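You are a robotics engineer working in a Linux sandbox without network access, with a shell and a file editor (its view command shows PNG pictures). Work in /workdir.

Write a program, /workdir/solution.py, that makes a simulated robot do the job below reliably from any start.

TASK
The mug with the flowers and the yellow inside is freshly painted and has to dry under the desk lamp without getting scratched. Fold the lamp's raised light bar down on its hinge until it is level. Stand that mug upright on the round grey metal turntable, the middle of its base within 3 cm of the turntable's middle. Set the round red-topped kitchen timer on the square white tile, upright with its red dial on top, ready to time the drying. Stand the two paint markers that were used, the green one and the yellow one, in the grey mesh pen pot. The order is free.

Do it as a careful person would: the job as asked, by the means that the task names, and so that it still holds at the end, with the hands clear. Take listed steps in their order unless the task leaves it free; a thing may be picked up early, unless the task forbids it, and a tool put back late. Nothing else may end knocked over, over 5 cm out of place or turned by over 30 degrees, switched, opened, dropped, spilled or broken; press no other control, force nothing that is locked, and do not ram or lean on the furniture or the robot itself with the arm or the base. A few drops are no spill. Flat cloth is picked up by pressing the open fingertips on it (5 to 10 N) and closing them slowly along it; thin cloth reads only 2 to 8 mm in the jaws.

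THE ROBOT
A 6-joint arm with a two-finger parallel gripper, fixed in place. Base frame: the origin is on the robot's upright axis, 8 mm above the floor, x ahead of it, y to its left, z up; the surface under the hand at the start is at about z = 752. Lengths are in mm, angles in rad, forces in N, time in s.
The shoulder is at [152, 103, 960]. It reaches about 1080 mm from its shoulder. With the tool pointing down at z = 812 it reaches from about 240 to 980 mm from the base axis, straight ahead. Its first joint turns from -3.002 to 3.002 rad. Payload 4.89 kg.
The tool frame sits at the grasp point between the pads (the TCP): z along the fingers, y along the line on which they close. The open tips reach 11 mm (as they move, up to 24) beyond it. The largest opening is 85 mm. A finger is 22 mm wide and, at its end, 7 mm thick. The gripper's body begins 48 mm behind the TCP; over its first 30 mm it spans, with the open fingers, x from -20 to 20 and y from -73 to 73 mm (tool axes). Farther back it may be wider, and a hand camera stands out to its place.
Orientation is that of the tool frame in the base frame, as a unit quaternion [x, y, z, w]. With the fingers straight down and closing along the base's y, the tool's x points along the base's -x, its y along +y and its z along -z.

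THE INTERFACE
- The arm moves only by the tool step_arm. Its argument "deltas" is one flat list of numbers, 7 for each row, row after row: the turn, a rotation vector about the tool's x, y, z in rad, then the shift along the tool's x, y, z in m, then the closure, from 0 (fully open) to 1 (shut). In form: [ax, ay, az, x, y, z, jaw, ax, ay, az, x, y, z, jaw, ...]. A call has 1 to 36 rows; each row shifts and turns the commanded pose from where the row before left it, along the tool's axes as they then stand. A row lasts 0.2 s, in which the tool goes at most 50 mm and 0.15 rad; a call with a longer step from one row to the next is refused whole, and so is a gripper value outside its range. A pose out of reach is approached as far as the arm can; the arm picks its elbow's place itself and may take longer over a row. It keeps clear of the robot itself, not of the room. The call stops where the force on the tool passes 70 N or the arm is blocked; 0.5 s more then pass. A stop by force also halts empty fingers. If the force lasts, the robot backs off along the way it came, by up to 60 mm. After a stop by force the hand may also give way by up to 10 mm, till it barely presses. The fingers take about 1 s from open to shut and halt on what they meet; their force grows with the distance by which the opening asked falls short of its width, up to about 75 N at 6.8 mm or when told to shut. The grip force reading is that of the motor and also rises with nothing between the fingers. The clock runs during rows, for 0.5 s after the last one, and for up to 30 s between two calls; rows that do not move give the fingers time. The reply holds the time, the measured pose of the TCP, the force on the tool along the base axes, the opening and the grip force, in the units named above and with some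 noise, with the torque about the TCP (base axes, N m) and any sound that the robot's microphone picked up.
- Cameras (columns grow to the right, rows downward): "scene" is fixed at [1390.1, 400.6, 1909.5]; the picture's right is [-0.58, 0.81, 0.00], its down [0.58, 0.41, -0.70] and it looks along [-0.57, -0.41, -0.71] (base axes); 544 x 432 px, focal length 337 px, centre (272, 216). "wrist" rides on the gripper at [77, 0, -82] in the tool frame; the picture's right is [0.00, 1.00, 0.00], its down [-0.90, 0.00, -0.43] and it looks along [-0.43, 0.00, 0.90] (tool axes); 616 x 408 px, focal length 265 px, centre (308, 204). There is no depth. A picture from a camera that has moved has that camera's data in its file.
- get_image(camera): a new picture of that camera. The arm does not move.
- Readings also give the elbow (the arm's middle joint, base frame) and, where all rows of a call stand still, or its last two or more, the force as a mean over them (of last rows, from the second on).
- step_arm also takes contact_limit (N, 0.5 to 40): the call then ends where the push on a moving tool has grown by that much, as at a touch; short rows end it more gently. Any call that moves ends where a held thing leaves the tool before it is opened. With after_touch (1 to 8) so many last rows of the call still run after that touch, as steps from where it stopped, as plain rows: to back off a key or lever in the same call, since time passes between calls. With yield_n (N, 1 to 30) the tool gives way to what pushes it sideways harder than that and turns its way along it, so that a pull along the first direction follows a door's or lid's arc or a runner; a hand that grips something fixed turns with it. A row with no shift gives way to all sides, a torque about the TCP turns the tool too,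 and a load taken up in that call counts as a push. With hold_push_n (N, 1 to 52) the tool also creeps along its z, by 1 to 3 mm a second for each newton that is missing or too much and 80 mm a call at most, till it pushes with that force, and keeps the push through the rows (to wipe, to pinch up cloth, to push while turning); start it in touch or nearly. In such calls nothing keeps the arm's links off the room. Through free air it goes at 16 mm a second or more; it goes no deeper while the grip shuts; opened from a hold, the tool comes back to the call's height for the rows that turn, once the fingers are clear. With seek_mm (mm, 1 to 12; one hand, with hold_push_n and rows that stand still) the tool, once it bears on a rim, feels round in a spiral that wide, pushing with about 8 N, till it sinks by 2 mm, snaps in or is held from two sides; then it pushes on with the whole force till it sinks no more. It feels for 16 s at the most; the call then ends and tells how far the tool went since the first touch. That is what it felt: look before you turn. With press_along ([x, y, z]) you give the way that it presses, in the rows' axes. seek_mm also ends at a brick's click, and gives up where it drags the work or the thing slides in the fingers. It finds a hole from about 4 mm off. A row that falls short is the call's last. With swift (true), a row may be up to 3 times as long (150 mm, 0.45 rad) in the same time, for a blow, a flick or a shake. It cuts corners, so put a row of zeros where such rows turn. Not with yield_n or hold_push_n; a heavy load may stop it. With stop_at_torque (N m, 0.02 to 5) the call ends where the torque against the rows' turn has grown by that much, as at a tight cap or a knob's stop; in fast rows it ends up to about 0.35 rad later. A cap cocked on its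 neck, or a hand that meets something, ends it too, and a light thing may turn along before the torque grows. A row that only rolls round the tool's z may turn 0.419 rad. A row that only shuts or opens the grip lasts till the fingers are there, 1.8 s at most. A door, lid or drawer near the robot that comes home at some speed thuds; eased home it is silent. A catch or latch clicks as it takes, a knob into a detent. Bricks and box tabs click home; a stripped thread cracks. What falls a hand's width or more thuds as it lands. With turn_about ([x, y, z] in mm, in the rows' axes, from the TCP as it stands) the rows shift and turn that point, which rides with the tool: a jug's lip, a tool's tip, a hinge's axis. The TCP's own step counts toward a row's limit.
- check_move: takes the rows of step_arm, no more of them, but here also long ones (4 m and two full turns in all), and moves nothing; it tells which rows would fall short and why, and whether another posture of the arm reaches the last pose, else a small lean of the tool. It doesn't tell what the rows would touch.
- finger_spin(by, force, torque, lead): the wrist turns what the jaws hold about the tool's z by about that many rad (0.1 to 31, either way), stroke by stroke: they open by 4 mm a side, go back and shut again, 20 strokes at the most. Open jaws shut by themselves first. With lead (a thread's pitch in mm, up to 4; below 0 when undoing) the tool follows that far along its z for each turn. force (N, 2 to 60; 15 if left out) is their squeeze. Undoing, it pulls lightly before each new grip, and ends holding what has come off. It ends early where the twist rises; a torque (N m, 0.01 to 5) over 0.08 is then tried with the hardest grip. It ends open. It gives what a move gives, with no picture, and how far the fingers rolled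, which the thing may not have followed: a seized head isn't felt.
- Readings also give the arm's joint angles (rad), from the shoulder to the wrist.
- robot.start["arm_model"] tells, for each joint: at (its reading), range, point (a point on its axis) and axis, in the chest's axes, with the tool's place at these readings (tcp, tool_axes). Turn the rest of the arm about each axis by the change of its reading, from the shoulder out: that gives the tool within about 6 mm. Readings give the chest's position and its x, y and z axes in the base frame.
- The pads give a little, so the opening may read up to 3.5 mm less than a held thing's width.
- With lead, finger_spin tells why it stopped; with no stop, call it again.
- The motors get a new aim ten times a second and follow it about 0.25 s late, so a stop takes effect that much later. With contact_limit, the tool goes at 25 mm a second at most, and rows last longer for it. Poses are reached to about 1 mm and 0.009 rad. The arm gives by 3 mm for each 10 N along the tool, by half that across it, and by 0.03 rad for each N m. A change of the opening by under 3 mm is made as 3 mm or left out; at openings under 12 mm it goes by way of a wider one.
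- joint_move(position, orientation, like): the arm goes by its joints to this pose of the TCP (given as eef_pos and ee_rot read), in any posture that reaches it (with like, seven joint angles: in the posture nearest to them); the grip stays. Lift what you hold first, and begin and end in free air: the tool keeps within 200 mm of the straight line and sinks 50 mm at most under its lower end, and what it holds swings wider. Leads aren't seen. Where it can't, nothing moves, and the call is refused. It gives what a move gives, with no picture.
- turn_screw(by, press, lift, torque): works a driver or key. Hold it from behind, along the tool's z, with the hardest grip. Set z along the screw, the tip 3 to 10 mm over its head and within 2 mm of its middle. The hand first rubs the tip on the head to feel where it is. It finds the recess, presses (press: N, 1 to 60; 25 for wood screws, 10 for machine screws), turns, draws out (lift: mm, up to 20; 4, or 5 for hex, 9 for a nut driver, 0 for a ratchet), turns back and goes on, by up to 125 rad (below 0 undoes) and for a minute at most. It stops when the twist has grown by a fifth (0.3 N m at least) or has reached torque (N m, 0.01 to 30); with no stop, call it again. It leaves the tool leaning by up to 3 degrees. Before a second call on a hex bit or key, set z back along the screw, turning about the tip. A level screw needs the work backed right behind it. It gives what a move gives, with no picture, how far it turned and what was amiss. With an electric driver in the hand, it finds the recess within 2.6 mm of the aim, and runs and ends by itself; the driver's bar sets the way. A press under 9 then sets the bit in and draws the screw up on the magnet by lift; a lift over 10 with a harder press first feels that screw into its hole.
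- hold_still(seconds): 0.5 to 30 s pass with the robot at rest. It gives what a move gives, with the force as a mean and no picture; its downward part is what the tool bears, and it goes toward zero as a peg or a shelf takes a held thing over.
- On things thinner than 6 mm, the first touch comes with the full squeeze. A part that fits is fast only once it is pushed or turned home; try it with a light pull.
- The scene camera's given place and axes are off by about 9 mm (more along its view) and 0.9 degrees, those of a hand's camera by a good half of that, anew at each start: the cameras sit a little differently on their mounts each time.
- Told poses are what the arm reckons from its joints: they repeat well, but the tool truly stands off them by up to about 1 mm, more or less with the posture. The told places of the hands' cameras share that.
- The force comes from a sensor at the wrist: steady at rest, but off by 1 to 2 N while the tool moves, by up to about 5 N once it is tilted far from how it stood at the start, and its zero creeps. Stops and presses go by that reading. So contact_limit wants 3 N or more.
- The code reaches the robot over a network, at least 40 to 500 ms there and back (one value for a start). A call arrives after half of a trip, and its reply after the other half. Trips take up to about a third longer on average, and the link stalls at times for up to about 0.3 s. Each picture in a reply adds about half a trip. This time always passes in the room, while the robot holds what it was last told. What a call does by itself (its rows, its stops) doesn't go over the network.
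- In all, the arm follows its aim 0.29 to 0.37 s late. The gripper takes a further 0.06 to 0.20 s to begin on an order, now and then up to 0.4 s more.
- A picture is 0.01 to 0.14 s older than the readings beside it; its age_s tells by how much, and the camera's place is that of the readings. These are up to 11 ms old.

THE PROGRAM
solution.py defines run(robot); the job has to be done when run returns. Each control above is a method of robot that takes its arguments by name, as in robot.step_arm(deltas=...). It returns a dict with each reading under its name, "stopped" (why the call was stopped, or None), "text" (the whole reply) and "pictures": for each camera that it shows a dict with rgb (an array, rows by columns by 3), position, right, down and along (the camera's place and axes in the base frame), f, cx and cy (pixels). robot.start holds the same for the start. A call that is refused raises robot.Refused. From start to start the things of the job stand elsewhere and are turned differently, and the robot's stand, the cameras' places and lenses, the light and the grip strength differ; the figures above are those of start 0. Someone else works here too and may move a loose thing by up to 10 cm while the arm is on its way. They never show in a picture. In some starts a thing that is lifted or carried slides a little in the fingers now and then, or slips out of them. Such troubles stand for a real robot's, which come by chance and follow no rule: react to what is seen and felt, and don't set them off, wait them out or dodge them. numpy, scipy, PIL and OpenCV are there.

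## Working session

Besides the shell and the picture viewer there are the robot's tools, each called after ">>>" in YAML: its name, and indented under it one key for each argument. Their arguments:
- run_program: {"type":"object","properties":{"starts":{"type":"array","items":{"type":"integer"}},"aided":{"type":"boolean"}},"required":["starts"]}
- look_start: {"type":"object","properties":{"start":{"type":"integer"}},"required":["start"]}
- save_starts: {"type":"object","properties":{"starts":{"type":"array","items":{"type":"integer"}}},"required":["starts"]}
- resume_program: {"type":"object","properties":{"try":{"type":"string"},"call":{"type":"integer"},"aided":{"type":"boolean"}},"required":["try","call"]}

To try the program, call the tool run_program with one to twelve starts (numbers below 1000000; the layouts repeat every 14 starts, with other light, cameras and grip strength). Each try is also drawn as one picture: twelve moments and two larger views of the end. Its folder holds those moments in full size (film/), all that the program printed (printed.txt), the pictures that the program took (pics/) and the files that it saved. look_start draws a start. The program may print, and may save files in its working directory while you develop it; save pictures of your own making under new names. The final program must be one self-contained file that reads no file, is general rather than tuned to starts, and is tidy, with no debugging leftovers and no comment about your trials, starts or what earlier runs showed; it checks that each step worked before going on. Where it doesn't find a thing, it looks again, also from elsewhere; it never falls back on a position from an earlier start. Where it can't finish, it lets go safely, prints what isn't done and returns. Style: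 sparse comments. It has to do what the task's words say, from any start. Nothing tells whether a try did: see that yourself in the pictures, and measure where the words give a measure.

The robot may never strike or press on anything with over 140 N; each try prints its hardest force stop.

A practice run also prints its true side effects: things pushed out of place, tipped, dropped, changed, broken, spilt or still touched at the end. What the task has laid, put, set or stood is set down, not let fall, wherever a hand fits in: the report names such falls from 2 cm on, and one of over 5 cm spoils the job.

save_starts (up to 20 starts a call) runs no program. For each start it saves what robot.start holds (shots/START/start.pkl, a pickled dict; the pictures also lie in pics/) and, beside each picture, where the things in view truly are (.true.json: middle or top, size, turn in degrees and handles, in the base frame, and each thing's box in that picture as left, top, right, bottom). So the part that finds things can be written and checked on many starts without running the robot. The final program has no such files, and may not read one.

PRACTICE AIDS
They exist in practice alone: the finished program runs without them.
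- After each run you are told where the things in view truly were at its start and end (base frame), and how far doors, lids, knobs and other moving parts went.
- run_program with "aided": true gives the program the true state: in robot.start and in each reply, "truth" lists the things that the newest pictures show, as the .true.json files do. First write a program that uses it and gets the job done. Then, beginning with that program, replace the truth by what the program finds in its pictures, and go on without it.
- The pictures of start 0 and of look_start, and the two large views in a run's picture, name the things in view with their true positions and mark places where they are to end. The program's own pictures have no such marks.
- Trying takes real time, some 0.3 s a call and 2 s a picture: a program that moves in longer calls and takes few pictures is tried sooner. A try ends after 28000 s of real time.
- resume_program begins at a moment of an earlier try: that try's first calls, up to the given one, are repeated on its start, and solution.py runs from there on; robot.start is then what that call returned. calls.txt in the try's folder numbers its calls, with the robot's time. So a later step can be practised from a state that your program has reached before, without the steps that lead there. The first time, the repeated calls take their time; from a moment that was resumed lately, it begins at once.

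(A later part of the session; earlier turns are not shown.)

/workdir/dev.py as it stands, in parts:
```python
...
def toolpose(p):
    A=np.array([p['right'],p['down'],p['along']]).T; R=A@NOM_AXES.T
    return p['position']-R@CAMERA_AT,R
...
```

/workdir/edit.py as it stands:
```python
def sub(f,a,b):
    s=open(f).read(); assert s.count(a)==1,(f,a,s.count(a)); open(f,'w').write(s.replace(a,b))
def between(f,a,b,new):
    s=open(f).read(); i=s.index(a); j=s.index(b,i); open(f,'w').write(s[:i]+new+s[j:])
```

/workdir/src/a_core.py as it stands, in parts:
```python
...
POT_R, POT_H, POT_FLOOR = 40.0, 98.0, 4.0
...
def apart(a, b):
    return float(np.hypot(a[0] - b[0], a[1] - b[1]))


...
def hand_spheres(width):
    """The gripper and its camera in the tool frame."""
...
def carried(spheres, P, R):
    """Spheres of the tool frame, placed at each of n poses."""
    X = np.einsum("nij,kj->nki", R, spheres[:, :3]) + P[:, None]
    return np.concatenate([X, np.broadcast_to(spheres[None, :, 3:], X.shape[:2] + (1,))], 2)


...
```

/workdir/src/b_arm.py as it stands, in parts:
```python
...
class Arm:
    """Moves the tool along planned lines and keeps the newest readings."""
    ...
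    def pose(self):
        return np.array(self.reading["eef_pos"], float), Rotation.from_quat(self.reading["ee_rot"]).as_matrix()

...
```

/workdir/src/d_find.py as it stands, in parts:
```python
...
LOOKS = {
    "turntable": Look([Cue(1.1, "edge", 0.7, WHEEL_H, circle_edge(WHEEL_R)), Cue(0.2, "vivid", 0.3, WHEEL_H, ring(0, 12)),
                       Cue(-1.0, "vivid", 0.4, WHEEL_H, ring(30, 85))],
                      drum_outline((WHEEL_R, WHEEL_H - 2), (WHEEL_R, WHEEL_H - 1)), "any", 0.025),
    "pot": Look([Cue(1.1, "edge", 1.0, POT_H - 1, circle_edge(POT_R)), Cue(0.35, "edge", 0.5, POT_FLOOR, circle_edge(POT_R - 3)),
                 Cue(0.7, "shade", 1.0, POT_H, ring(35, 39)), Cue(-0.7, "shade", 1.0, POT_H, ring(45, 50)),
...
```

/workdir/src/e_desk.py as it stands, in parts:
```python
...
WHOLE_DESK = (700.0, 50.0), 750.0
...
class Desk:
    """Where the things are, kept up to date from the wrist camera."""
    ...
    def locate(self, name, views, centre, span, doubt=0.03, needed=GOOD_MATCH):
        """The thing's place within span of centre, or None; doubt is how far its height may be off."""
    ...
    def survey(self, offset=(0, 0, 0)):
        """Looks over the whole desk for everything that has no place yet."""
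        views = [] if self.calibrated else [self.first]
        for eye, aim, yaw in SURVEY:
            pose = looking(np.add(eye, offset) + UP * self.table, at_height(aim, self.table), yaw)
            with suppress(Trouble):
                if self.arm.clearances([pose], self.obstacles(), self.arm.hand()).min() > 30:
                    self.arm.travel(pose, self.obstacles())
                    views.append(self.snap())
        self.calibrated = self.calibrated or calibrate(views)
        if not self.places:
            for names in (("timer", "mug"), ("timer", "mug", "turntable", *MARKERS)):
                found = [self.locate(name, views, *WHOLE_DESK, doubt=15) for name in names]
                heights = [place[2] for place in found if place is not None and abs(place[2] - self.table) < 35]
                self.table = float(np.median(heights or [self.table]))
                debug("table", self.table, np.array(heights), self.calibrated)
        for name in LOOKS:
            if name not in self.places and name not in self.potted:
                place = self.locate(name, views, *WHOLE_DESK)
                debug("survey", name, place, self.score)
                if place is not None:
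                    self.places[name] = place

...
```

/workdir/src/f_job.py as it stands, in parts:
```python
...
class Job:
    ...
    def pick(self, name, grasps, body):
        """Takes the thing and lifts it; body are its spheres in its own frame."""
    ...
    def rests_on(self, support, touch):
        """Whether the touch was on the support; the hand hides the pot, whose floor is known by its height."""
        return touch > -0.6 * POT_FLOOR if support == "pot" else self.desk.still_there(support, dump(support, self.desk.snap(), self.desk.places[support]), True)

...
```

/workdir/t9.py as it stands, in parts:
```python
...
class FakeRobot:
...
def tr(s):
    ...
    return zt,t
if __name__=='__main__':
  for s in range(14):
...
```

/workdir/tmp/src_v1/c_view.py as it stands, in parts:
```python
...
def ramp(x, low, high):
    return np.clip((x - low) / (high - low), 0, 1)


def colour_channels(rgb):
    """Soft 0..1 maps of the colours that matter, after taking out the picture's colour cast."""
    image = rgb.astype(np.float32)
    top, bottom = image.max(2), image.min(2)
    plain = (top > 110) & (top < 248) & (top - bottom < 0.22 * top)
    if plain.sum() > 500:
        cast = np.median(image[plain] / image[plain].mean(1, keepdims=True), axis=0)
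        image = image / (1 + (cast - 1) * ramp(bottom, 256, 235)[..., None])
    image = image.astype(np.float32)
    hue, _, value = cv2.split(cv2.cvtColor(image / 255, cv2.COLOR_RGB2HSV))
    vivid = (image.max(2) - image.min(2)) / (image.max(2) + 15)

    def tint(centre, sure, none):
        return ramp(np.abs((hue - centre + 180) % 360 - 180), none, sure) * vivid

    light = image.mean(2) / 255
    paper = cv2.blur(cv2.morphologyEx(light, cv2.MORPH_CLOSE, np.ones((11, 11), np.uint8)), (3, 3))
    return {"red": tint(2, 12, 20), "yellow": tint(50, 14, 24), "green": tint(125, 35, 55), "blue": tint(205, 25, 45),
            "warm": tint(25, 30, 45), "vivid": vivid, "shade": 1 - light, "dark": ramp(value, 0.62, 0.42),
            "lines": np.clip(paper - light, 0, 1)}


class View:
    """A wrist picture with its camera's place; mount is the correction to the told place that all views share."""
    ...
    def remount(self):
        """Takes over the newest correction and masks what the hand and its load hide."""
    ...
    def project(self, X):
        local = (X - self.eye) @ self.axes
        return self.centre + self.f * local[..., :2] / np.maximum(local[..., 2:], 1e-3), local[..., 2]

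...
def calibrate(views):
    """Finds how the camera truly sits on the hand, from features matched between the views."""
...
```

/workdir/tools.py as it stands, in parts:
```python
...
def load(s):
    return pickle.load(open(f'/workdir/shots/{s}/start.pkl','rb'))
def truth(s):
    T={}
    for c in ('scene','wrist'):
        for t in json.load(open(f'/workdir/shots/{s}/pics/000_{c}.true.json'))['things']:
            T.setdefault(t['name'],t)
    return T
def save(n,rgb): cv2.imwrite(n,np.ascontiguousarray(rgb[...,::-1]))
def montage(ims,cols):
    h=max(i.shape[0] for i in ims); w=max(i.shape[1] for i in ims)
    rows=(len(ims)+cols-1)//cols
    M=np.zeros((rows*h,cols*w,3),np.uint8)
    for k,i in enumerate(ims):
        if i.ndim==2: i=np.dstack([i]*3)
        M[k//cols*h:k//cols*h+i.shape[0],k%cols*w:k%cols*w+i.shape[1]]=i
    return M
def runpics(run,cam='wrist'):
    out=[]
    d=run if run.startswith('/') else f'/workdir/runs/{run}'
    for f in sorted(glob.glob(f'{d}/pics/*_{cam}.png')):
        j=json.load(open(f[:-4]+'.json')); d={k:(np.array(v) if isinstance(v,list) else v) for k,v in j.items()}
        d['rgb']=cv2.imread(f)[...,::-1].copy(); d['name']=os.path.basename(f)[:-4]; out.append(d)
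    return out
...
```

View /workdir/tmp/a.png

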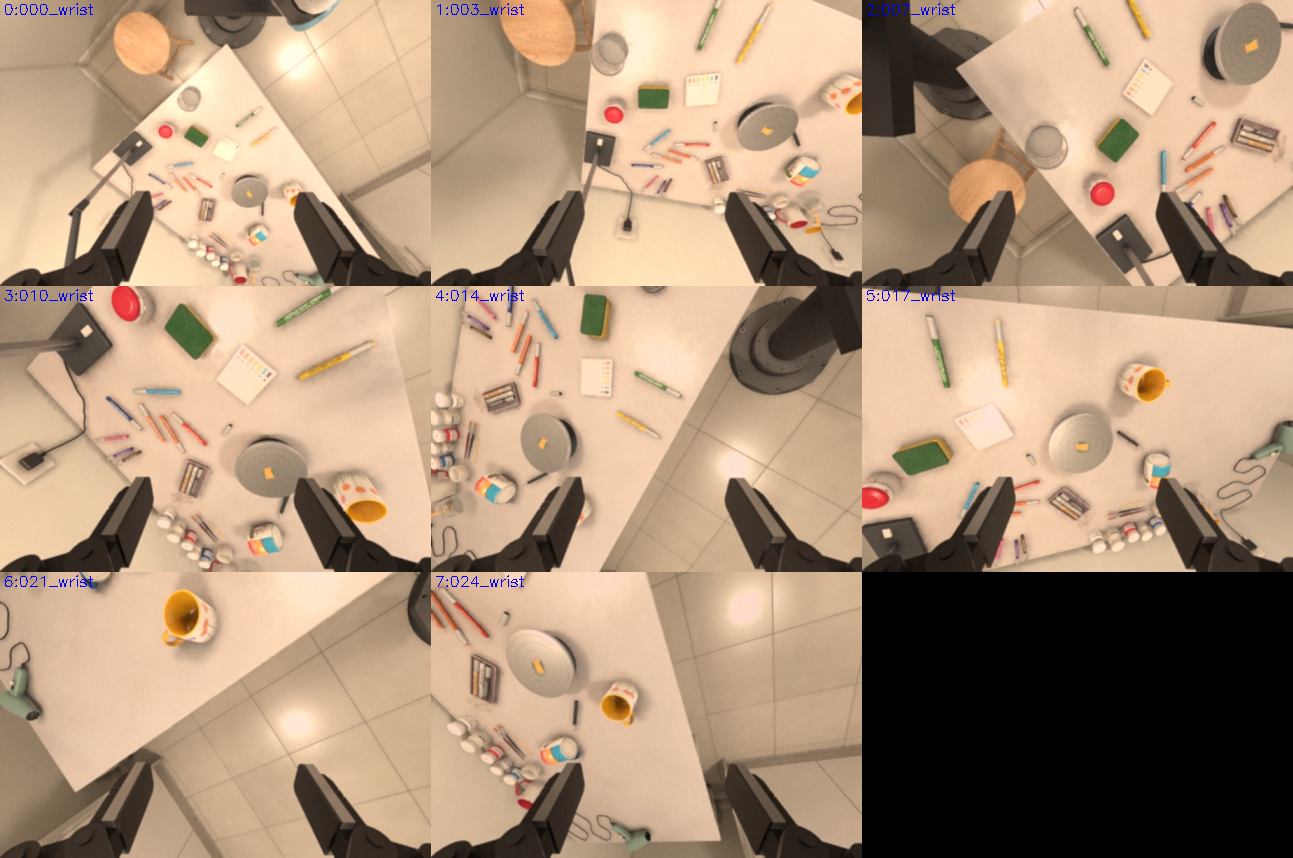

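```bash
cd /workdir && grep -B8 -A22 TROUBLE runs/025_start20/log.txt | grep -v still_there | cut -c1-170; echo ======; grep -B8 -A16 TROUBLE runs/025_start1/log.txt | grep -v still_there| cut -c1-170;  for d in runs/025_*; do echo -n "${d##*start}: "; grep -E "put touch" $d/log.txt | awk '{printf "%s/%s  ", $3,$4}'; head -2 $d/log.txt | tail -1; done
```

```text
  review yellow marker [ 0.1  -0.12 -0.    0.  ] 1.08 1.0
  move yellow marker 0.0 34.0 [569.53 278.51 777.67] [-40.16  -0.   -35.52] 31.18
  review yellow marker [ 0.28 -1.6  -0.   -0.  ] 0.97 0.97
  touch 0.53
  gripped yellow marker 12.8 86.8 254.5
TROUBLE the arm was stopped (stopped in row 8: the held thing left the tool; the commanded pose is now the measured one) 258.4 0.0 [554.1 204.3 836.2]
  review pot [0.58 0.48 0.   0.  ] 1.12 0.62
  review yellow marker [-9.9   0.96 -0.53 -0.01] 1.07 1.0
  move yellow marker 0.0 34.0 [544.92 206.04 777.67] [-40.87  -0.   -35.52] 16.62
  review yellow marker [ 1.45 -1.94 -0.    0.  ] 0.9 0.97
  touch 0.83
  gripped yellow marker 12.8 86.8 283.4
  move pot 1.0 24.0 [404.38  32.29 879.47] [ 0.1   1.27 53.93] 6.93
  review pot None 0.73 0.97
  put touch -0.87 12.8 [0.6, -1.5, 0.9]
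  review pot [-0.22 -0.33 -0.   -0.  ] 0.99 0.71
green marker in pot 0.89 [-8. 28.  4.] [-0.08 -0.13  0.99]
yellow marker in pot 0.83 [ -4. -24.   4.] [-0.08  0.08  0.99]
  review lamp [-0.29  0.08 -0.18 -0.01] 1.02 0.9
lamp [ 774.94 -340.99  752.58] [50.15 59.97]
  bar 0.93 [ -0.11   0.68 -10.79]
======
  review tile [0.47 0.63 0.   0.  ] 1.05 1.0
  review timer [ 0.62  0.66 -0.   -0.  ] 0.98 1.0
  move timer 0.0 85.0 [476.38 -36.54 799.07] [-4.39  0.    0.  ] 49.48
  review timer [ 0.39 -0.09 -0.   -0.  ] 1.03 1.0
  touch 40.63
TROUBLE the fingers did not come down beside the timer 81.3 85.3 [476.2 -36.3 839.7]
  review tile [-0.1  -0.04 -0.    0.  ] 1.05 1.0
  review timer [-21.06 -69.47  -0.    -0.  ] 0.97 1.0
  move timer 0.0 85.0 [ 455.32 -106.01  799.07] [-13.11   0.     0.  ] 49.48
  review timer [ 0.31  0.11 -0.   -0.  ] 1.01 1.0
  touch None
  gripped timer 61.6 58.7 104.7
  move tile 0.19 85.0 [749.76 -27.91 805.3 ] [-2.16 -0.13  0.1 ] 24.84
  review tile [-0.    0.09 -0.    0.  ] 1.03 1.0
  put touch 2.4 61.1 [-0.1, 0.1, -1.6]
--
  review mug [ 0.14  0.34  0.   -0.09] 1.01 0.92
  move mug 0.91 33.0 [873.97 441.12 855.32] [ -9.89   0.   -17.19] 8.5
  review mug [ 0.02  0.05 -0.    0.  ] 0.93 1.0
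  touch None
  gripped mug 7.3 60.8 153.7
TROUBLE the mug is not firmly in the fingers 155.9 4.7 [874.6 441.2 902. ]
  review turntable [0.14 0.09 0.   0.  ] 0.99 1.0
  review mug [ 0.77 -0.16 -0.    0.17] 1.0 0.94
  move mug 0.73 33.0 [868.48 441.77 855.32] [  0.11   0.   -17.19] 8.5
  review mug [ 0.45  0.16 -0.    0.  ] 0.92 1.0
  touch None
  gripped mug 7.3 60.9 184.4
  move turntable 0.16 33.0 [890.87 178.57 916.6 ] [  8.93   0.36 -17.25] 90.0
  review turntable [ 0.62 -0.12  0.   -0.  ] 0.77 1.0
  put touch 0.0 7.3 [0.2, -0.5, -1.7]
0: 2.5/61.2  1.0/6.7  0.45/12.7  0.63/12.7  table 751.63 [751.63 747.2  751.04 752.69 752.23] True
1: 2.4/61.1  0.0/7.3  1.05/12.7  -0.67/12.7  table 768.82 [768.82 763.57 768.65 769.63 769.4 ] True
19: 0.0/61.6  -0.2/7.2  -1.46/12.7  -2.67/12.7  -2.27/12.7  table 753.83 [753.83 747.26 753.34 754.81 754.02] True
20: 5.6/61.2  4.9/6.0  -1.06/12.8  -0.87/12.8  table 752.42 [752.42 751.73 751.81 754.46 753.76] True
25: 0.1/62.0  -0.1/8.0  1.12/12.8  -0.19/12.8  table 750.02 [750.02 745.18 748.2  750.74 750.65] True
26: -0.1/61.6  0.0/7.3  -1.48/12.9  -1.81/12.9  table 761.95 [761.35 761.95 761.8  762.51 762.14] True
27: table 760.06 [760.06] True
28: 0.4/61.6  -0.3/6.8  -2.19/12.8  -1.63/12.8  table 753.14 [753.59 748.77 753.14 753.24 752.94] True
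29: -0.0/61.9  3.6/6.5  -0.06/13.0  -0.65/13.0  table 769.23 [769.23 768.1  769.17 769.88 769.93] True
30: 0.0/62.0  0.0/6.4  1.15/12.7  0.66/12.7  table 762.99 [762.6  761.85 762.99 763.51 763.74] True
31: 0.4/62.0  -0.1/7.2  0.13/12.8  -0.25/12.8  table 759.22 [757.84 758.55 759.22 759.41 759.75] True
32: 0.0/61.9  -0.2/7.3  -2.29/12.7  -2.44/12.7  -2.64/12.7  -2.74/12.7  table 764.45 [764.45 765.53 765.28 764.02 764.45] True
```

>>> save_starts:
  starts: [20,21,22,23,24,25,26,27,28,29,30,31,32,33,34,35,36,37,38,39]

```text
shots/20: start.pkl, pics/000_scene.true.json, pics/000_wrist.true.json
shots/21: start.pkl, pics/000_scene.true.json, pics/000_wrist.true.json
shots/22: start.pkl, pics/000_scene.true.json, pics/000_wrist.true.json
shots/23: start.pkl, pics/000_scene.true.json, pics/000_wrist.true.json
shots/24: start.pkl, pics/000_scene.true.json, pics/000_wrist.true.json
shots/25: start.pkl, pics/000_scene.true.json, pics/000_wrist.true.json
shots/26: start.pkl, pics/000_scene.true.json, pics/000_wrist.true.json
shots/27: start.pkl, pics/000_scene.true.json, pics/000_wrist.true.json
shots/28: start.pkl, pics/000_scene.true.json, pics/000_wrist.true.json
shots/29: start.pkl, pics/000_scene.true.json, pics/000_wrist.true.json
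shots/30: start.pkl, pics/000_scene.true.json, pics/000_wrist.true.json
shots/31: start.pkl, pics/000_scene.true.json, pics/000_wrist.true.json
shots/32: start.pkl, pics/000_scene.true.json, pics/000_wrist.true.json
shots/33: start.pkl, pics/000_scene.true.json, pics/000_wrist.true.json
shots/34: start.pkl, pics/000_scene.true.json, pics/000_wrist.true.json
shots/35: start.pkl, pics/000_scene.true.json, pics/000_wrist.true.json
shots/36: start.pkl, pics/000_scene.true.json, pics/000_wrist.true.json
shots/37: start.pkl, pics/000_scene.true.json, pics/000_wrist.true.json
shots/38: start.pkl, pics/000_scene.true.json, pics/000_wrist.true.json
shots/39: start.pkl, pics/000_scene.true.json, pics/000_wrist.true.json
```

>>> save_starts:
  starts: [40,41,42,43,44,45,46,47,48,49,50,51,52,53,54,55,56,57,58,59]

```text
shots/40: start.pkl, pics/000_scene.true.json, pics/000_wrist.true.json
shots/41: start.pkl, pics/000_scene.true.json, pics/000_wrist.true.json
shots/42: start.pkl, pics/000_scene.true.json, pics/000_wrist.true.json
shots/43: start.pkl, pics/000_scene.true.json, pics/000_wrist.true.json
shots/44: start.pkl, pics/000_scene.true.json, pics/000_wrist.true.json
shots/45: start.pkl, pics/000_scene.true.json, pics/000_wrist.true.json
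shots/46: start.pkl, pics/000_scene.true.json, pics/000_wrist.true.json
shots/47: start.pkl, pics/000_scene.true.json, pics/000_wrist.true.json
shots/48: start.pkl, pics/000_scene.true.json, pics/000_wrist.true.json
shots/49: start.pkl, pics/000_scene.true.json, pics/000_wrist.true.json
shots/50: start.pkl, pics/000_scene.true.json, pics/000_wrist.true.json
shots/51: start.pkl, pics/000_scene.true.json, pics/000_wrist.true.json
shots/52: start.pkl, pics/000_scene.true.json, pics/000_wrist.true.json
shots/53: start.pkl, pics/000_scene.true.json, pics/000_wrist.true.json
shots/54: start.pkl, pics/000_scene.true.json, pics/000_wrist.true.json
shots/55: start.pkl, pics/000_scene.true.json, pics/000_wrist.true.json
shots/56: start.pkl, pics/000_scene.true.json, pics/000_wrist.true.json
shots/57: start.pkl, pics/000_scene.true.json, pics/000_wrist.true.json
shots/58: start.pkl, pics/000_scene.true.json, pics/000_wrist.true.json
shots/59: start.pkl, pics/000_scene.true.json, pics/000_wrist.true.json
```

>>> save_starts:
  starts: [60,61,62,63,64,65,66,67,68,69,70,71,72,73,74,75,76,77,78,79]

```text
shots/60: start.pkl, pics/000_scene.true.json, pics/000_wrist.true.json
shots/61: start.pkl, pics/000_scene.true.json, pics/000_wrist.true.json
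shots/62: start.pkl, pics/000_scene.true.json, pics/000_wrist.true.json
shots/63: start.pkl, pics/000_scene.true.json, pics/000_wrist.true.json
shots/64: start.pkl, pics/000_scene.true.json, pics/000_wrist.true.json
shots/65: start.pkl, pics/000_scene.true.json, pics/000_wrist.true.json
shots/66: start.pkl, pics/000_scene.true.json, pics/000_wrist.true.json
shots/67: start.pkl, pics/000_scene.true.json, pics/000_wrist.true.json
shots/68: start.pkl, pics/000_scene.true.json, pics/000_wrist.true.json
shots/69: start.pkl, pics/000_scene.true.json, pics/000_wrist.true.json
shots/70: start.pkl, pics/000_scene.true.json, pics/000_wrist.true.json
shots/71: start.pkl, pics/000_scene.true.json, pics/000_wrist.true.json
shots/72: start.pkl, pics/000_scene.true.json, pics/000_wrist.true.json
shots/73: start.pkl, pics/000_scene.true.json, pics/000_wrist.true.json
shots/74: start.pkl, pics/000_scene.true.json, pics/000_wrist.true.json
shots/75: start.pkl, pics/000_scene.true.json, pics/000_wrist.true.json
shots/76: start.pkl, pics/000_scene.true.json, pics/000_wrist.true.json
shots/77: start.pkl, pics/000_scene.true.json, pics/000_wrist.true.json
shots/78: start.pkl, pics/000_scene.true.json, pics/000_wrist.true.json
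shots/79: start.pkl, pics/000_scene.true.json, pics/000_wrist.true.json
```

>>> save_starts:
  starts: [80,81,82,83,84,85,86,87,88,89,90,91,92,93,94,95,96,97,98,99]

```text
shots/80: start.pkl, pics/000_scene.true.json, pics/000_wrist.true.json
shots/81: start.pkl, pics/000_scene.true.json, pics/000_wrist.true.json
shots/82: start.pkl, pics/000_scene.true.json, pics/000_wrist.true.json
shots/83: start.pkl, pics/000_scene.true.json, pics/000_wrist.true.json
shots/84: start.pkl, pics/000_scene.true.json, pics/000_wrist.true.json
shots/85: start.pkl, pics/000_scene.true.json, pics/000_wrist.true.json
shots/86: start.pkl, pics/000_scene.true.json, pics/000_wrist.true.json
shots/87: start.pkl, pics/000_scene.true.json, pics/000_wrist.true.json
shots/88: start.pkl, pics/000_scene.true.json, pics/000_wrist.true.json
shots/89: start.pkl, pics/000_scene.true.json, pics/000_wrist.true.json
shots/90: start.pkl, pics/000_scene.true.json, pics/000_wrist.true.json
shots/91: start.pkl, pics/000_scene.true.json, pics/000_wrist.true.json
shots/92: start.pkl, pics/000_scene.true.json, pics/000_wrist.true.json
shots/93: start.pkl, pics/000_scene.true.json, pics/000_wrist.true.json
shots/94: start.pkl, pics/000_scene.true.json, pics/000_wrist.true.json
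shots/95: start.pkl, pics/000_scene.true.json, pics/000_wrist.true.json
shots/96: start.pkl, pics/000_scene.true.json, pics/000_wrist.true.json
shots/97: start.pkl, pics/000_scene.true.json, pics/000_wrist.true.json
shots/98: start.pkl, pics/000_scene.true.json, pics/000_wrist.true.json
shots/99: start.pkl, pics/000_scene.true.json, pics/000_wrist.true.json
```

>>> save_starts:
  starts: [100,101,102,103,104,105,106,107,108,109,110,111,112,113,114,115,116,117,118,119]

```text
shots/100: start.pkl, pics/000_scene.true.json, pics/000_wrist.true.json
shots/101: start.pkl, pics/000_scene.true.json, pics/000_wrist.true.json
shots/102: start.pkl, pics/000_scene.true.json, pics/000_wrist.true.json
shots/103: start.pkl, pics/000_scene.true.json, pics/000_wrist.true.json
shots/104: start.pkl, pics/000_scene.true.json, pics/000_wrist.true.json
shots/105: start.pkl, pics/000_scene.true.json, pics/000_wrist.true.json
shots/106: start.pkl, pics/000_scene.true.json, pics/000_wrist.true.json
shots/107: start.pkl, pics/000_scene.true.json, pics/000_wrist.true.json
shots/108: start.pkl, pics/000_scene.true.json, pics/000_wrist.true.json
shots/109: start.pkl, pics/000_scene.true.json, pics/000_wrist.true.json
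shots/110: start.pkl, pics/000_scene.true.json, pics/000_wrist.true.json
shots/111: start.pkl, pics/000_scene.true.json, pics/000_wrist.true.json
shots/112: start.pkl, pics/000_scene.true.json, pics/000_wrist.true.json
shots/113: start.pkl, pics/000_scene.true.json, pics/000_wrist.true.json
shots/114: start.pkl, pics/000_scene.true.json, pics/000_wrist.true.json
shots/115: start.pkl, pics/000_scene.true.json, pics/000_wrist.true.json
shots/116: start.pkl, pics/000_scene.true.json, pics/000_wrist.true.json
shots/117: start.pkl, pics/000_scene.true.json, pics/000_wrist.true.json
shots/118: start.pkl, pics/000_scene.true.json, pics/000_wrist.true.json
shots/119: start.pkl, pics/000_scene.true.json, pics/000_wrist.true.json
```

>>> save_starts:
  starts: [120,121,122,123,124,125,126,127,128,129,130,131,132,133,134,135,136,137,138,139]

```text
shots/120: start.pkl, pics/000_scene.true.json, pics/000_wrist.true.json
shots/121: start.pkl, pics/000_scene.true.json, pics/000_wrist.true.json
shots/122: start.pkl, pics/000_scene.true.json, pics/000_wrist.true.json
shots/123: start.pkl, pics/000_scene.true.json, pics/000_wrist.true.json
shots/124: start.pkl, pics/000_scene.true.json, pics/000_wrist.true.json
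shots/125: start.pkl, pics/000_scene.true.json, pics/000_wrist.true.json
shots/126: start.pkl, pics/000_scene.true.json, pics/000_wrist.true.json
shots/127: start.pkl, pics/000_scene.true.json, pics/000_wrist.true.json
shots/128: start.pkl, pics/000_scene.true.json, pics/000_wrist.true.json
shots/129: start.pkl, pics/000_scene.true.json, pics/000_wrist.true.json
shots/130: start.pkl, pics/000_scene.true.json, pics/000_wrist.true.json
shots/131: start.pkl, pics/000_scene.true.json, pics/000_wrist.true.json
shots/132: start.pkl, pics/000_scene.true.json, pics/000_wrist.true.json
shots/133: start.pkl, pics/000_scene.true.json, pics/000_wrist.true.json
shots/134: start.pkl, pics/000_scene.true.json, pics/000_wrist.true.json
shots/135: start.pkl, pics/000_scene.true.json, pics/000_wrist.true.json
shots/136: start.pkl, pics/000_scene.true.json, pics/000_wrist.true.json
shots/137: start.pkl, pics/000_scene.true.json, pics/000_wrist.true.json
shots/138: start.pkl, pics/000_scene.true.json, pics/000_wrist.true.json
shots/139: start.pkl, pics/000_scene.true.json, pics/000_wrist.true.json
```

```bash
cd /workdir && cat > t15.py <<'E'
from tools import *
R=[];I={}
for s in range(140):
    im=load(s)['pictures']['wrist']['rgb']; I[s]=im; f=im.astype(np.float32)
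    m=(f.max(2)>90)&(f.max(2)<250)
    c=np.median(f[m]/f[m].mean(1,keepdims=True),0)
    g=f.mean(2); lap=np.abs(cv2.Laplacian(g,cv2.CV_32F))
    noise=np.median(lap[m]); sharp=np.percentile(lap,99.5)
    R.append((s,*c,(c.max()-c.min())/c.max(),np.percentile(g,85),(f.max(2)>=254).mean(),noise,sharp,load(s)['pictures']['wrist']['f']))
R=np.array(R); names='s r g b sat bright clip noise sharp f'.split(); pick=[]
for k in range(1,10):
    o=np.argsort(R[:,k]); print(names[k],'low',[(int(R[i,0]),round(R[i,k],2)) for i in o[:4]],'high',[(int(R[i,0]),round(R[i,k],2)) for i in o[-4:]])
for k,end in ((4,-1),(4,-2),(1,0),(2,0),(2,-1),(3,-1),(5,0),(5,1),(6,-1),(6,-2),(7,-1),(7,-2),(8,0),(8,1),(8,-1),(4,-3),(4,-4),(6,-3),(5,2)):
    s=int(R[np.argsort(R[:,k])[end],0])
    if s not in pick: pick.append(s)
ims=[]
for s in pick[:16]:
    im=cv2.resize(I[s],None,fx=.55,fy=.55,interpolation=cv2.INTER_AREA); cv2.putText(im,str(s),(3,14),0,0.5,(0,0,255),1); ims.append(im)
print(pick); save('tmp/a.png',montage(ims,4))
E
python3 t15.py | sed 's/np.float64//g'
```

```text
r low [(121, (0.93)), (42, (0.96)), (116, (0.97)), (9, (0.98))] high [(23, (1.11)), (92, (1.11)), (27, (1.18)), (46, (1.23))]
g low [(46, (0.93)), (131, (0.95)), (62, (0.96)), (117, (0.96))] high [(77, (1.05)), (61, (1.05)), (124, (1.06)), (14, (1.07))]
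b low [(27, (0.82)), (46, (0.84)), (23, (0.86)), (28, (0.89))] high [(32, (1.02)), (131, (1.02)), (121, (1.05)), (42, (1.06))]
sat low [(49, (0.01)), (48, (0.01)), (101, (0.02)), (114, (0.02))] high [(28, (0.19)), (23, (0.22)), (27, (0.3)), (46, (0.31))]
bright low [(24, (166.0)), (60, (167.33)), (42, (172.33)), (17, (174.67))] high [(62, (246.67)), (54, (251.33)), (101, (254.67)), (82, (255.0))]
clip low [(15, (0.0)), (26, (0.0)), (17, (0.0)), (29, (0.0))] high [(54, (0.19)), (101, (0.3)), (46, (0.33)), (82, (0.43))]
noise low [(12, (1.67)), (63, (1.67)), (42, (1.67)), (52, (1.67))] high [(127, (5.33)), (95, (5.67)), (83, (6.0)), (96, (6.0))]
sharp low [(85, (37.0)), (28, (37.0)), (12, (39.33)), (100, (39.67))] high [(138, (299.67)), (19, (300.67)), (96, (301.0)), (103, (317.67))]
f low [(0, (264.9)), (1, (264.9)), (2, (264.9)), (3, (264.9))] high [(136, (264.9)), (137, (264.9)), (138, (264.9)), (139, (264.9))]
[46, 27, 121, 14, 42, 24, 60, 82, 96, 83, 85, 28, 103, 23, 101]
```

View /workdir/tmp/a.png

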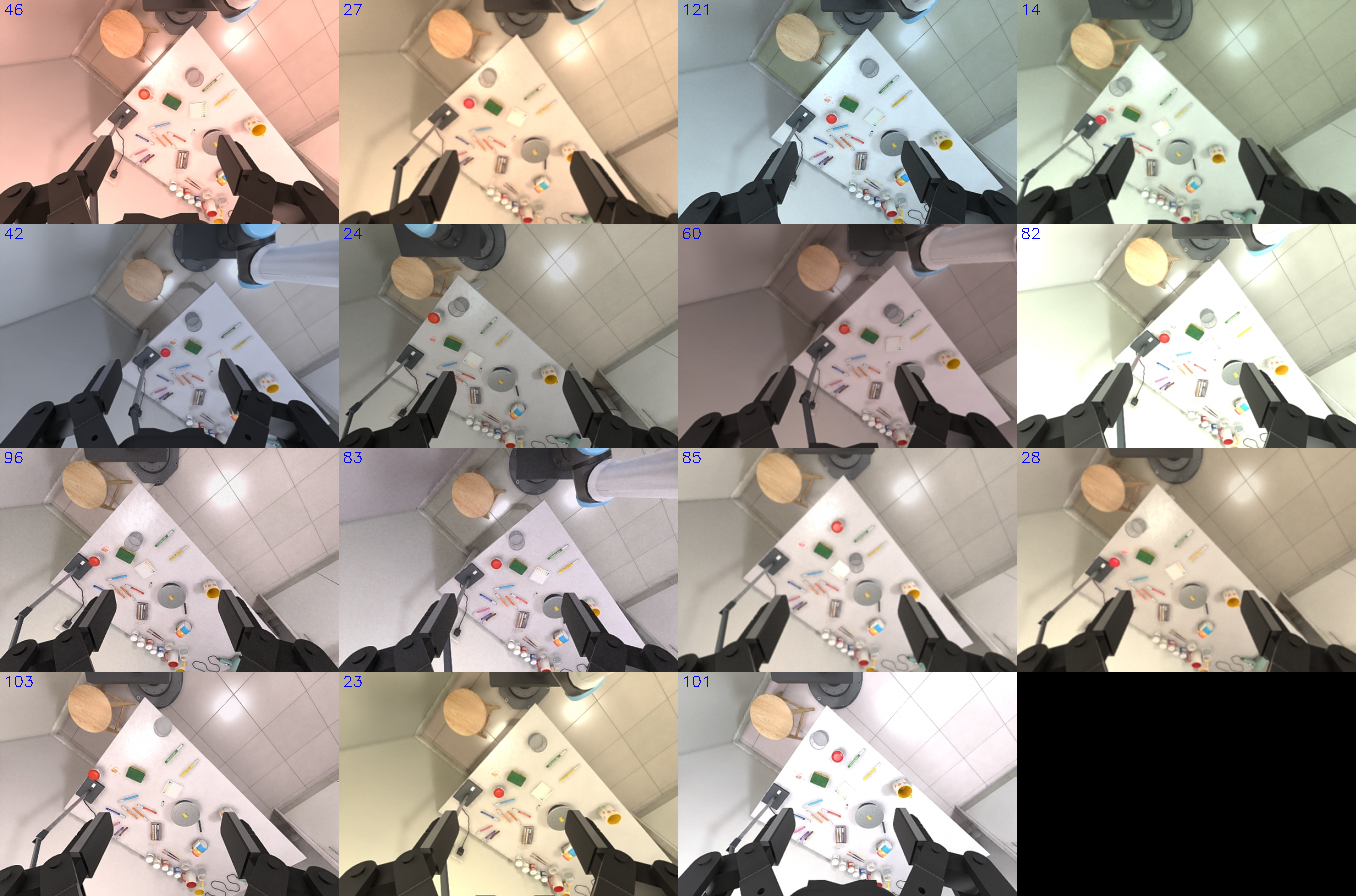

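```bash
cd /workdir && python3 - <<'E'
from dev import *
A=[]
for s in range(140):
    st=load(s); p=st['pictures']['wrist']; R=Rotation.from_quat(st['ee_rot']).as_matrix()
    T=truth(s); zt=T['test tile']['foot_top_z'][0] if 'test tile' in T else np.nan
    A.append(np.r_[(np.array(p['position'])-st['eef_pos'])@R,np.array(p['along'])@R,np.array(p['right'])@R,p['f'],st['eef_pos'],st['ee_rot'],zt])
A=np.array(A); print(np.nanmin(A,0).round(2),'\n',np.nanmax(A,0).round(2)); print(A[42].round(2), A[0].round(2)); print(np.argsort(A[:,3])[[0,1,2,-3,-2,-1]],np.argsort(A[:,0])[[0,1,-2,-1]],np.argsort(A[:,2])[[0,1,-2,-1]])
E
```

```text
[  74.7    -0.8   -82.15   -0.43   -0.      0.9    -0.      1.     -0.    264.9   245.5  -301.6  1452.6    -0.      1.     -0.     -0.    751.  ] 
 [  76.7     0.23  -79.8    -0.43    0.      0.9     0.      1.      0.    264.9   388.3   286.2  1487.8     0.      1.      0.      0.    770.  ]
[  75.9    -0.3   -81.8    -0.43   -0.      0.9    -0.      1.      0.    264.9   273.9  -274.9  1454.5     0.      1.      0.      0.    752.  ] [  75.7    -0.4   -81.9    -0.43    0.      0.9     0.      1.     -0.    264.9   374.4  -101.7  1454.1     0.      1.      0.      0.    752.  ]
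[35 47  9 58 25 37] [ 25 137 110   3] [ 36 102 137  25]
```

```bash
cd /workdir && python3 - <<'E'
from dev import *
for s in (42,24,60,0,46,14):
    p=load(s)['pictures']['wrist']; print(s,p['rgb'].shape,p['cx'],p['cy'],p['f'],load(s)['grip_width'],p.get('age_s'))
ims=[]
for s in (42,24,60,46):
    st=load(s); p=st['pictures']['wrist']; pose=np.array(st['eef_pos']),Rotation.from_quat(st['ee_rot']).as_matrix()
    v=View(p,np.zeros(6),pose,hand_spheres(85)); im=v.rgb.copy(); S=carried(v.hidden,pose[0][None],pose[1][None])[0]
    for q in v.project(S[:,:3])[0]:
        if abs(q).max()<2000: cv2.circle(im,tuple(int(x) for x in q),1,(255,0,255),-1)
    ims.append(im)
save('tmp/a.png',montage(ims,2))
E
```

```text
42 (408, 616, 3) 308.0 204.0 264.9 85.1 0.096
24 (408, 616, 3) 308.0 204.0 264.9 85.0 0.051
60 (408, 616, 3) 308.0 204.0 264.9 85.1 0.052
0 (408, 616, 3) 308.0 204.0 264.9 85.2 0.041
46 (408, 616, 3) 308.0 204.0 264.9 85.3 0.046
14 (408, 616, 3) 308.0 204.0 264.9 85.3 0.031
```

View /workdir/tmp/a.png

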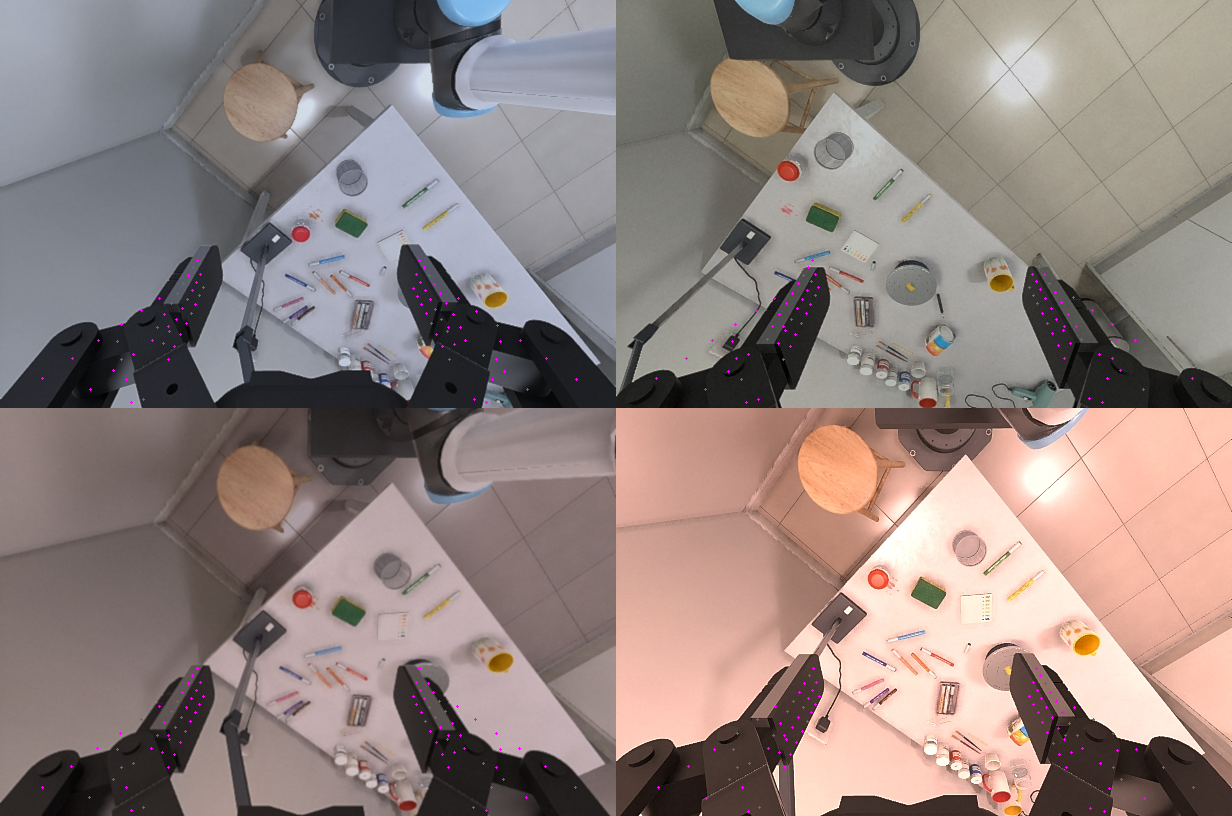

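```bash
cd /workdir && python3 - <<'E'
from edit import *
f='src/c_view.py'
between(f,"def colour_channels(rgb):","    hue, _, value =",'''def balanced(rgb):
    """The picture without its colour cast and at a set brightness; its brighter half is mostly white or grey."""
    image = rgb.astype(np.float32) + 1
    pixels = image[::3, ::3].reshape(-1, 3)
    pixels = pixels[pixels.max(1) <= max(250, np.percentile(pixels.max(1), 10))]
    pixels = pixels[pixels.mean(1) >= np.percentile(pixels.mean(1), 60)]
    image /= np.median(pixels / pixels.mean(1, keepdims=True), axis=0)
    image += ramp(rgb.astype(np.float32), 245, 255) * (image.max(2, keepdims=True) - image)  # channels that are burnt out
    return image * np.float32(220 / np.percentile(image[::3, ::3].mean(2), 80))


def colour_channels(rgb):
    """Soft 0..1 maps of the colours that matter."""
    image = balanced(rgb)
''')
sub('src/e_desk.py','debug("table", self.table, np.array(heights), self.calibrated)','debug("table", self.table, np.array(heights), self.calibrated, self.mount * [57, 57, 57, 1, 1, 1])')
sub('src/f_job.py',"touch > -0.6 * POT_FLOOR","touch > -0.85 * POT_FLOOR")
E
cat > t16.py <<'E'
# offline survey on stored runs
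from t9 import *
import sys
def debug(*a): pass
import dev; dev.debug=debug
def survey_of(d):
    s=int(d.split('_')[-1]); zt,t=tr(s); r=FakeRobot(s); arm=Arm(r); D=Desk(r,arm)
    P=runpics('/workdir/'+d)[:8]; V=[View(p,D.mount,toolpose(p),hand_spheres(85)) for p in P]
    f=f'tmp/m_{s}.npy'
    if os.path.exists(f):
        D.mount[:]=np.load(f); [v.remount() for v in V]
    else:
        assert calibrate(V); np.save(f,D.mount)
    return s,zt,t,D,V
if __name__=='__main__':
  seen={}
  for d in sorted(glob.glob('data/r02[2-9]_*')+glob.glob('data/r03*')): seen[int(d.split('_')[-1])]=d
  S=sorted(seen) if sys.argv[1] in 'ab' else [int(x) for x in sys.argv[1:]]
  if sys.argv[1] in 'ab': S=S['ab'.index(sys.argv[1])::2]
  for s in S:
    s,zt,t,D,V=survey_of(seen[s]); D.table=zt; out=[]
    for n in LOOKS:
        if n=='sponge': continue
        p=D.locate(n,V,*WHOLE_DESK)
        if p is not None: D.places[n]=p
        out.append(f"{n[:4]} {D.score:.2f}/{D.share:.2f} "+('NONE' if p is None else f'{apart(p,t[n]):4.1f}'))
    print(f'{s:3d}',' | '.join(out),flush=True)
E
bash build.sh; (OMP_NUM_THREADS=1 timeout 560 python3 t16.py a > tmp/a.txt 2>&1 &); OMP_NUM_THREADS=1 timeout 560 python3 t16.py b > tmp/b.txt 2>&1; sleep 8; sort -n tmp/a.txt tmp/b.txt
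```

```text
  0 turn 1.04/0.85  0.1 | pot 1.12/0.95  1.0 | tile 1.14/1.00  0.8 | time 1.06/1.00  0.7 | mug 0.99/0.80  1.1 | gree 1.13/1.00  0.6 | yell 1.05/1.00  0.5 | lamp 1.05/0.91  0.7
  1 turn 1.01/0.85  1.9 | pot 1.09/0.94  1.8 | tile 1.10/0.98  1.0 | time 1.01/1.00  1.7 | mug 0.98/0.82  1.4 | gree 1.08/1.00  1.4 | yell 1.03/1.00  1.2 | lamp 1.05/0.93  1.6
  4 turn 1.01/0.85  0.5 | pot 1.04/0.92  1.0 | tile 1.10/0.98  0.6 | time 0.92/1.00  1.2 | mug 1.00/0.96  0.1 | gree 1.12/1.00  0.1 | yell 1.08/1.00  0.5 | lamp 1.04/0.96  1.5
  6 turn 1.01/0.96  0.5 | pot 1.06/0.90  0.6 | tile 1.08/0.98  0.5 | time 0.96/1.00  0.2 | mug 0.96/0.95  0.5 | gree 1.08/1.00  1.2 | yell 1.03/1.00  0.6 | lamp 1.05/0.94  0.1
  7 turn 1.01/0.91  0.3 | pot 1.08/0.94  0.5 | tile 1.01/1.00  1.1 | time 0.91/1.00  0.9 | mug 0.95/0.90  0.8 | gree 1.11/1.00  0.8 | yell 1.02/1.00  0.4 | lamp 1.02/0.94  1.0
  8 turn 1.02/0.87  0.6 | pot 0.97/0.94  2.1 | tile 1.03/0.98  0.3 | time 0.90/1.00  0.6 | mug 0.92/0.90  0.8 | gree 1.08/0.99  0.7 | yell 0.96/1.00  1.0 | lamp 1.05/0.94  0.8
  9 turn 1.03/0.91  1.6 | pot 1.07/0.85  1.9 | tile 1.09/0.95  1.0 | time 0.98/1.00  1.1 | mug 0.99/0.90  0.7 | gree 1.10/1.00  1.1 | yell 1.04/1.00  1.3 | lamp 1.04/0.94  0.2
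 10 turn 1.01/0.90  1.2 | pot 1.07/0.83  1.8 | tile 1.09/0.99  1.0 | time 0.92/1.00  1.7 | mug 1.02/0.88  2.8 | gree 1.04/0.99  1.3 | yell 1.00/1.00  1.0 | lamp 1.04/0.95  1.4
 11 turn 0.98/0.88  1.2 | pot 1.05/0.88  0.4 | tile 1.02/0.97  0.2 | time 0.95/1.00  0.3 | mug 1.00/0.68  3.0 | gree 1.04/1.00  0.2 | yell 0.99/1.00  0.3 | lamp 1.05/0.94  0.6
 12 turn 1.01/0.78  2.0 | pot 1.01/0.86  0.5 | tile 1.07/1.00  1.2 | time 0.99/0.97  2.8 | mug 0.98/0.92  0.4 | gree 1.02/0.85  0.8 | yell 0.95/1.00  0.6 | lamp 1.03/0.84  1.3
 13 turn 1.03/0.84  2.6 | pot 1.06/0.91  0.7 | tile 1.09/1.00  2.2 | time 0.99/0.99  2.3 | mug 0.93/0.90  2.7 | gree 1.02/0.92  1.9 | yell 0.96/1.00  1.7 | lamp 1.04/0.93  2.2
 14 turn 1.01/0.82  1.0 | pot 1.09/0.95  0.3 | tile 1.03/0.98  0.7 | time 0.99/0.98  2.9 | mug 0.97/0.93  1.0 | gree 0.94/0.91  1.1 | yell 0.92/1.00  1.0 | lamp 1.04/0.89  1.0
 15 turn 1.01/0.83  0.3 | pot 1.08/0.96  0.4 | tile 1.08/0.98  0.8 | time 0.99/0.99  0.4 | mug 1.00/0.96  0.5 | gree 1.07/0.99  1.0 | yell 1.02/1.00  1.0 | lamp 1.04/0.93  0.5
 16 turn 1.02/0.80  0.9 | pot 0.94/0.84  0.7 | tile 1.12/1.00  0.6 | time 0.97/0.96  1.3 | mug 0.99/0.90  2.6 | gree 1.04/0.88  0.9 | yell 0.99/1.00  0.9 | lamp 1.04/0.94  1.7
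 17 turn 1.04/0.85  1.7 | pot 1.04/0.82  0.7 | tile 1.07/1.00  0.8 | time 1.01/0.99  0.8 | mug 0.90/0.92  0.1 | gree 1.05/0.94  0.4 | yell 1.03/1.00  0.8 | lamp 1.05/0.94  1.2
 18 turn 1.02/0.87  0.3 | pot 1.03/0.89  0.6 | tile 1.13/1.00  0.7 | time 0.90/1.00  0.7 | mug 1.00/0.95  0.9 | gree 1.06/0.99  0.6 | yell 1.03/1.00  0.6 | lamp 1.04/0.94  1.5
 19 turn 1.03/0.91  0.8 | pot 0.96/0.97  2.1 | tile 1.12/1.00  0.3 | time 1.01/1.00  0.9 | mug 1.02/0.94  1.0 | gree 1.13/1.00  1.0 | yell 1.06/1.00  0.5 | lamp 1.05/0.92  1.2
 20 turn 1.01/0.88  1.0 | pot 1.00/0.84  0.7 | tile 1.10/0.98  1.5 | time 0.97/1.00  1.7 | mug 0.96/0.91  0.2 | gree 1.06/0.97  0.3 | yell 0.99/1.00  0.8 | lamp 1.05/0.93  1.9
 21 turn 1.01/0.83  0.3 | pot 1.10/0.92  0.8 | tile 0.98/1.00  0.9 | time 0.91/0.95  0.5 | mug 0.97/0.89  0.3 | gree 0.95/0.89  0.4 | yell 0.96/1.00  0.8 | lamp 1.04/0.93  1.4
 22 turn 1.01/0.85  1.5 | pot 1.00/0.94  2.0 | tile 1.07/0.96  0.7 | time 0.92/1.00  1.2 | mug 0.97/0.93  1.2 | gree 1.05/0.98  0.7 | yell 0.99/1.00  0.3 | lamp 1.04/0.92  1.1
 23 turn 1.03/0.91  1.5 | pot 1.05/0.89  1.2 | tile 1.07/0.98  1.3 | time 1.00/1.00  2.2 | mug 0.99/0.80  0.9 | gree 1.00/1.00  1.7 | yell 0.99/0.99  1.9 | lamp 1.04/0.94  1.6
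 24 turn 1.03/0.93  2.1 | pot 1.06/0.80  1.1 | tile 1.09/1.00  0.7 | time 1.00/1.00  1.3 | mug 1.02/0.91  2.4 | gree 1.05/1.00  0.9 | yell 1.02/1.00  1.8 | lamp 1.04/0.95  0.9
 25 turn 0.99/0.85  1.6 | pot 1.03/0.91  1.8 | tile 1.04/0.93  2.0 | time 0.97/0.97  1.8 | mug 0.98/0.88  1.2 | gree 1.00/0.92  1.7 | yell 1.01/1.00  1.5 | lamp 1.05/0.94  2.6
 26 turn 1.02/0.86  1.8 | pot 0.99/0.89  0.3 | tile 1.09/1.00  1.2 | time 1.03/1.00  3.1 | mug 0.98/0.90  0.6 | gree 1.04/0.98  0.4 | yell 1.01/1.00  0.8 | lamp 1.04/0.87  1.9
 27 turn 1.02/0.79  0.5 | pot 1.07/0.91  0.4 | tile 0.95/1.00  0.1 | time 0.98/0.98  0.9 | mug 0.90/0.84  1.8 | gree 1.01/0.83  0.9 | yell 0.93/1.00  0.6 | lamp 1.05/0.92  0.3
 28 turn 1.03/0.83  1.6 | pot 1.08/0.95  1.5 | tile 1.04/1.00  1.4 | time 0.99/1.00  3.8 | mug 0.98/0.75  4.9 | gree 1.06/0.88  0.7 | yell 0.95/1.00  1.5 | lamp 1.05/0.88  2.4
 29 turn 1.01/0.82  1.7 | pot 1.06/0.94  1.5 | tile 1.09/0.97  0.6 | time 0.96/0.99  1.5 | mug 0.99/0.95  1.0 | gree 1.02/0.94  1.1 | yell 0.97/1.00  1.0 | lamp 1.05/0.93  0.5
 30 turn 1.02/0.83  0.8 | pot 0.99/0.88  1.1 | tile 1.09/1.00  1.4 | time 1.00/1.00  0.8 | mug 1.01/0.85  0.3 | gree 1.11/1.00  0.2 | yell 1.06/1.00  0.2 | lamp 1.05/0.93  1.3
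 31 turn 1.01/0.91  2.6 | pot 1.06/0.89  0.5 | tile 1.09/0.98  1.4 | time 0.96/1.00  0.4 | mug 0.96/0.93  1.6 | gree 1.03/1.00  0.8 | yell 1.00/1.00  1.4 | lamp 1.06/0.93  2.6
 32 turn 1.02/0.88  1.5 | pot 1.01/0.85  1.7 | tile 1.09/0.99  0.8 | time 0.92/1.00  1.1 | mug 0.98/0.99  0.6 | gree 1.14/1.00  0.8 | yell 1.06/1.00  0.5 | lamp 1.04/0.93  2.6
```

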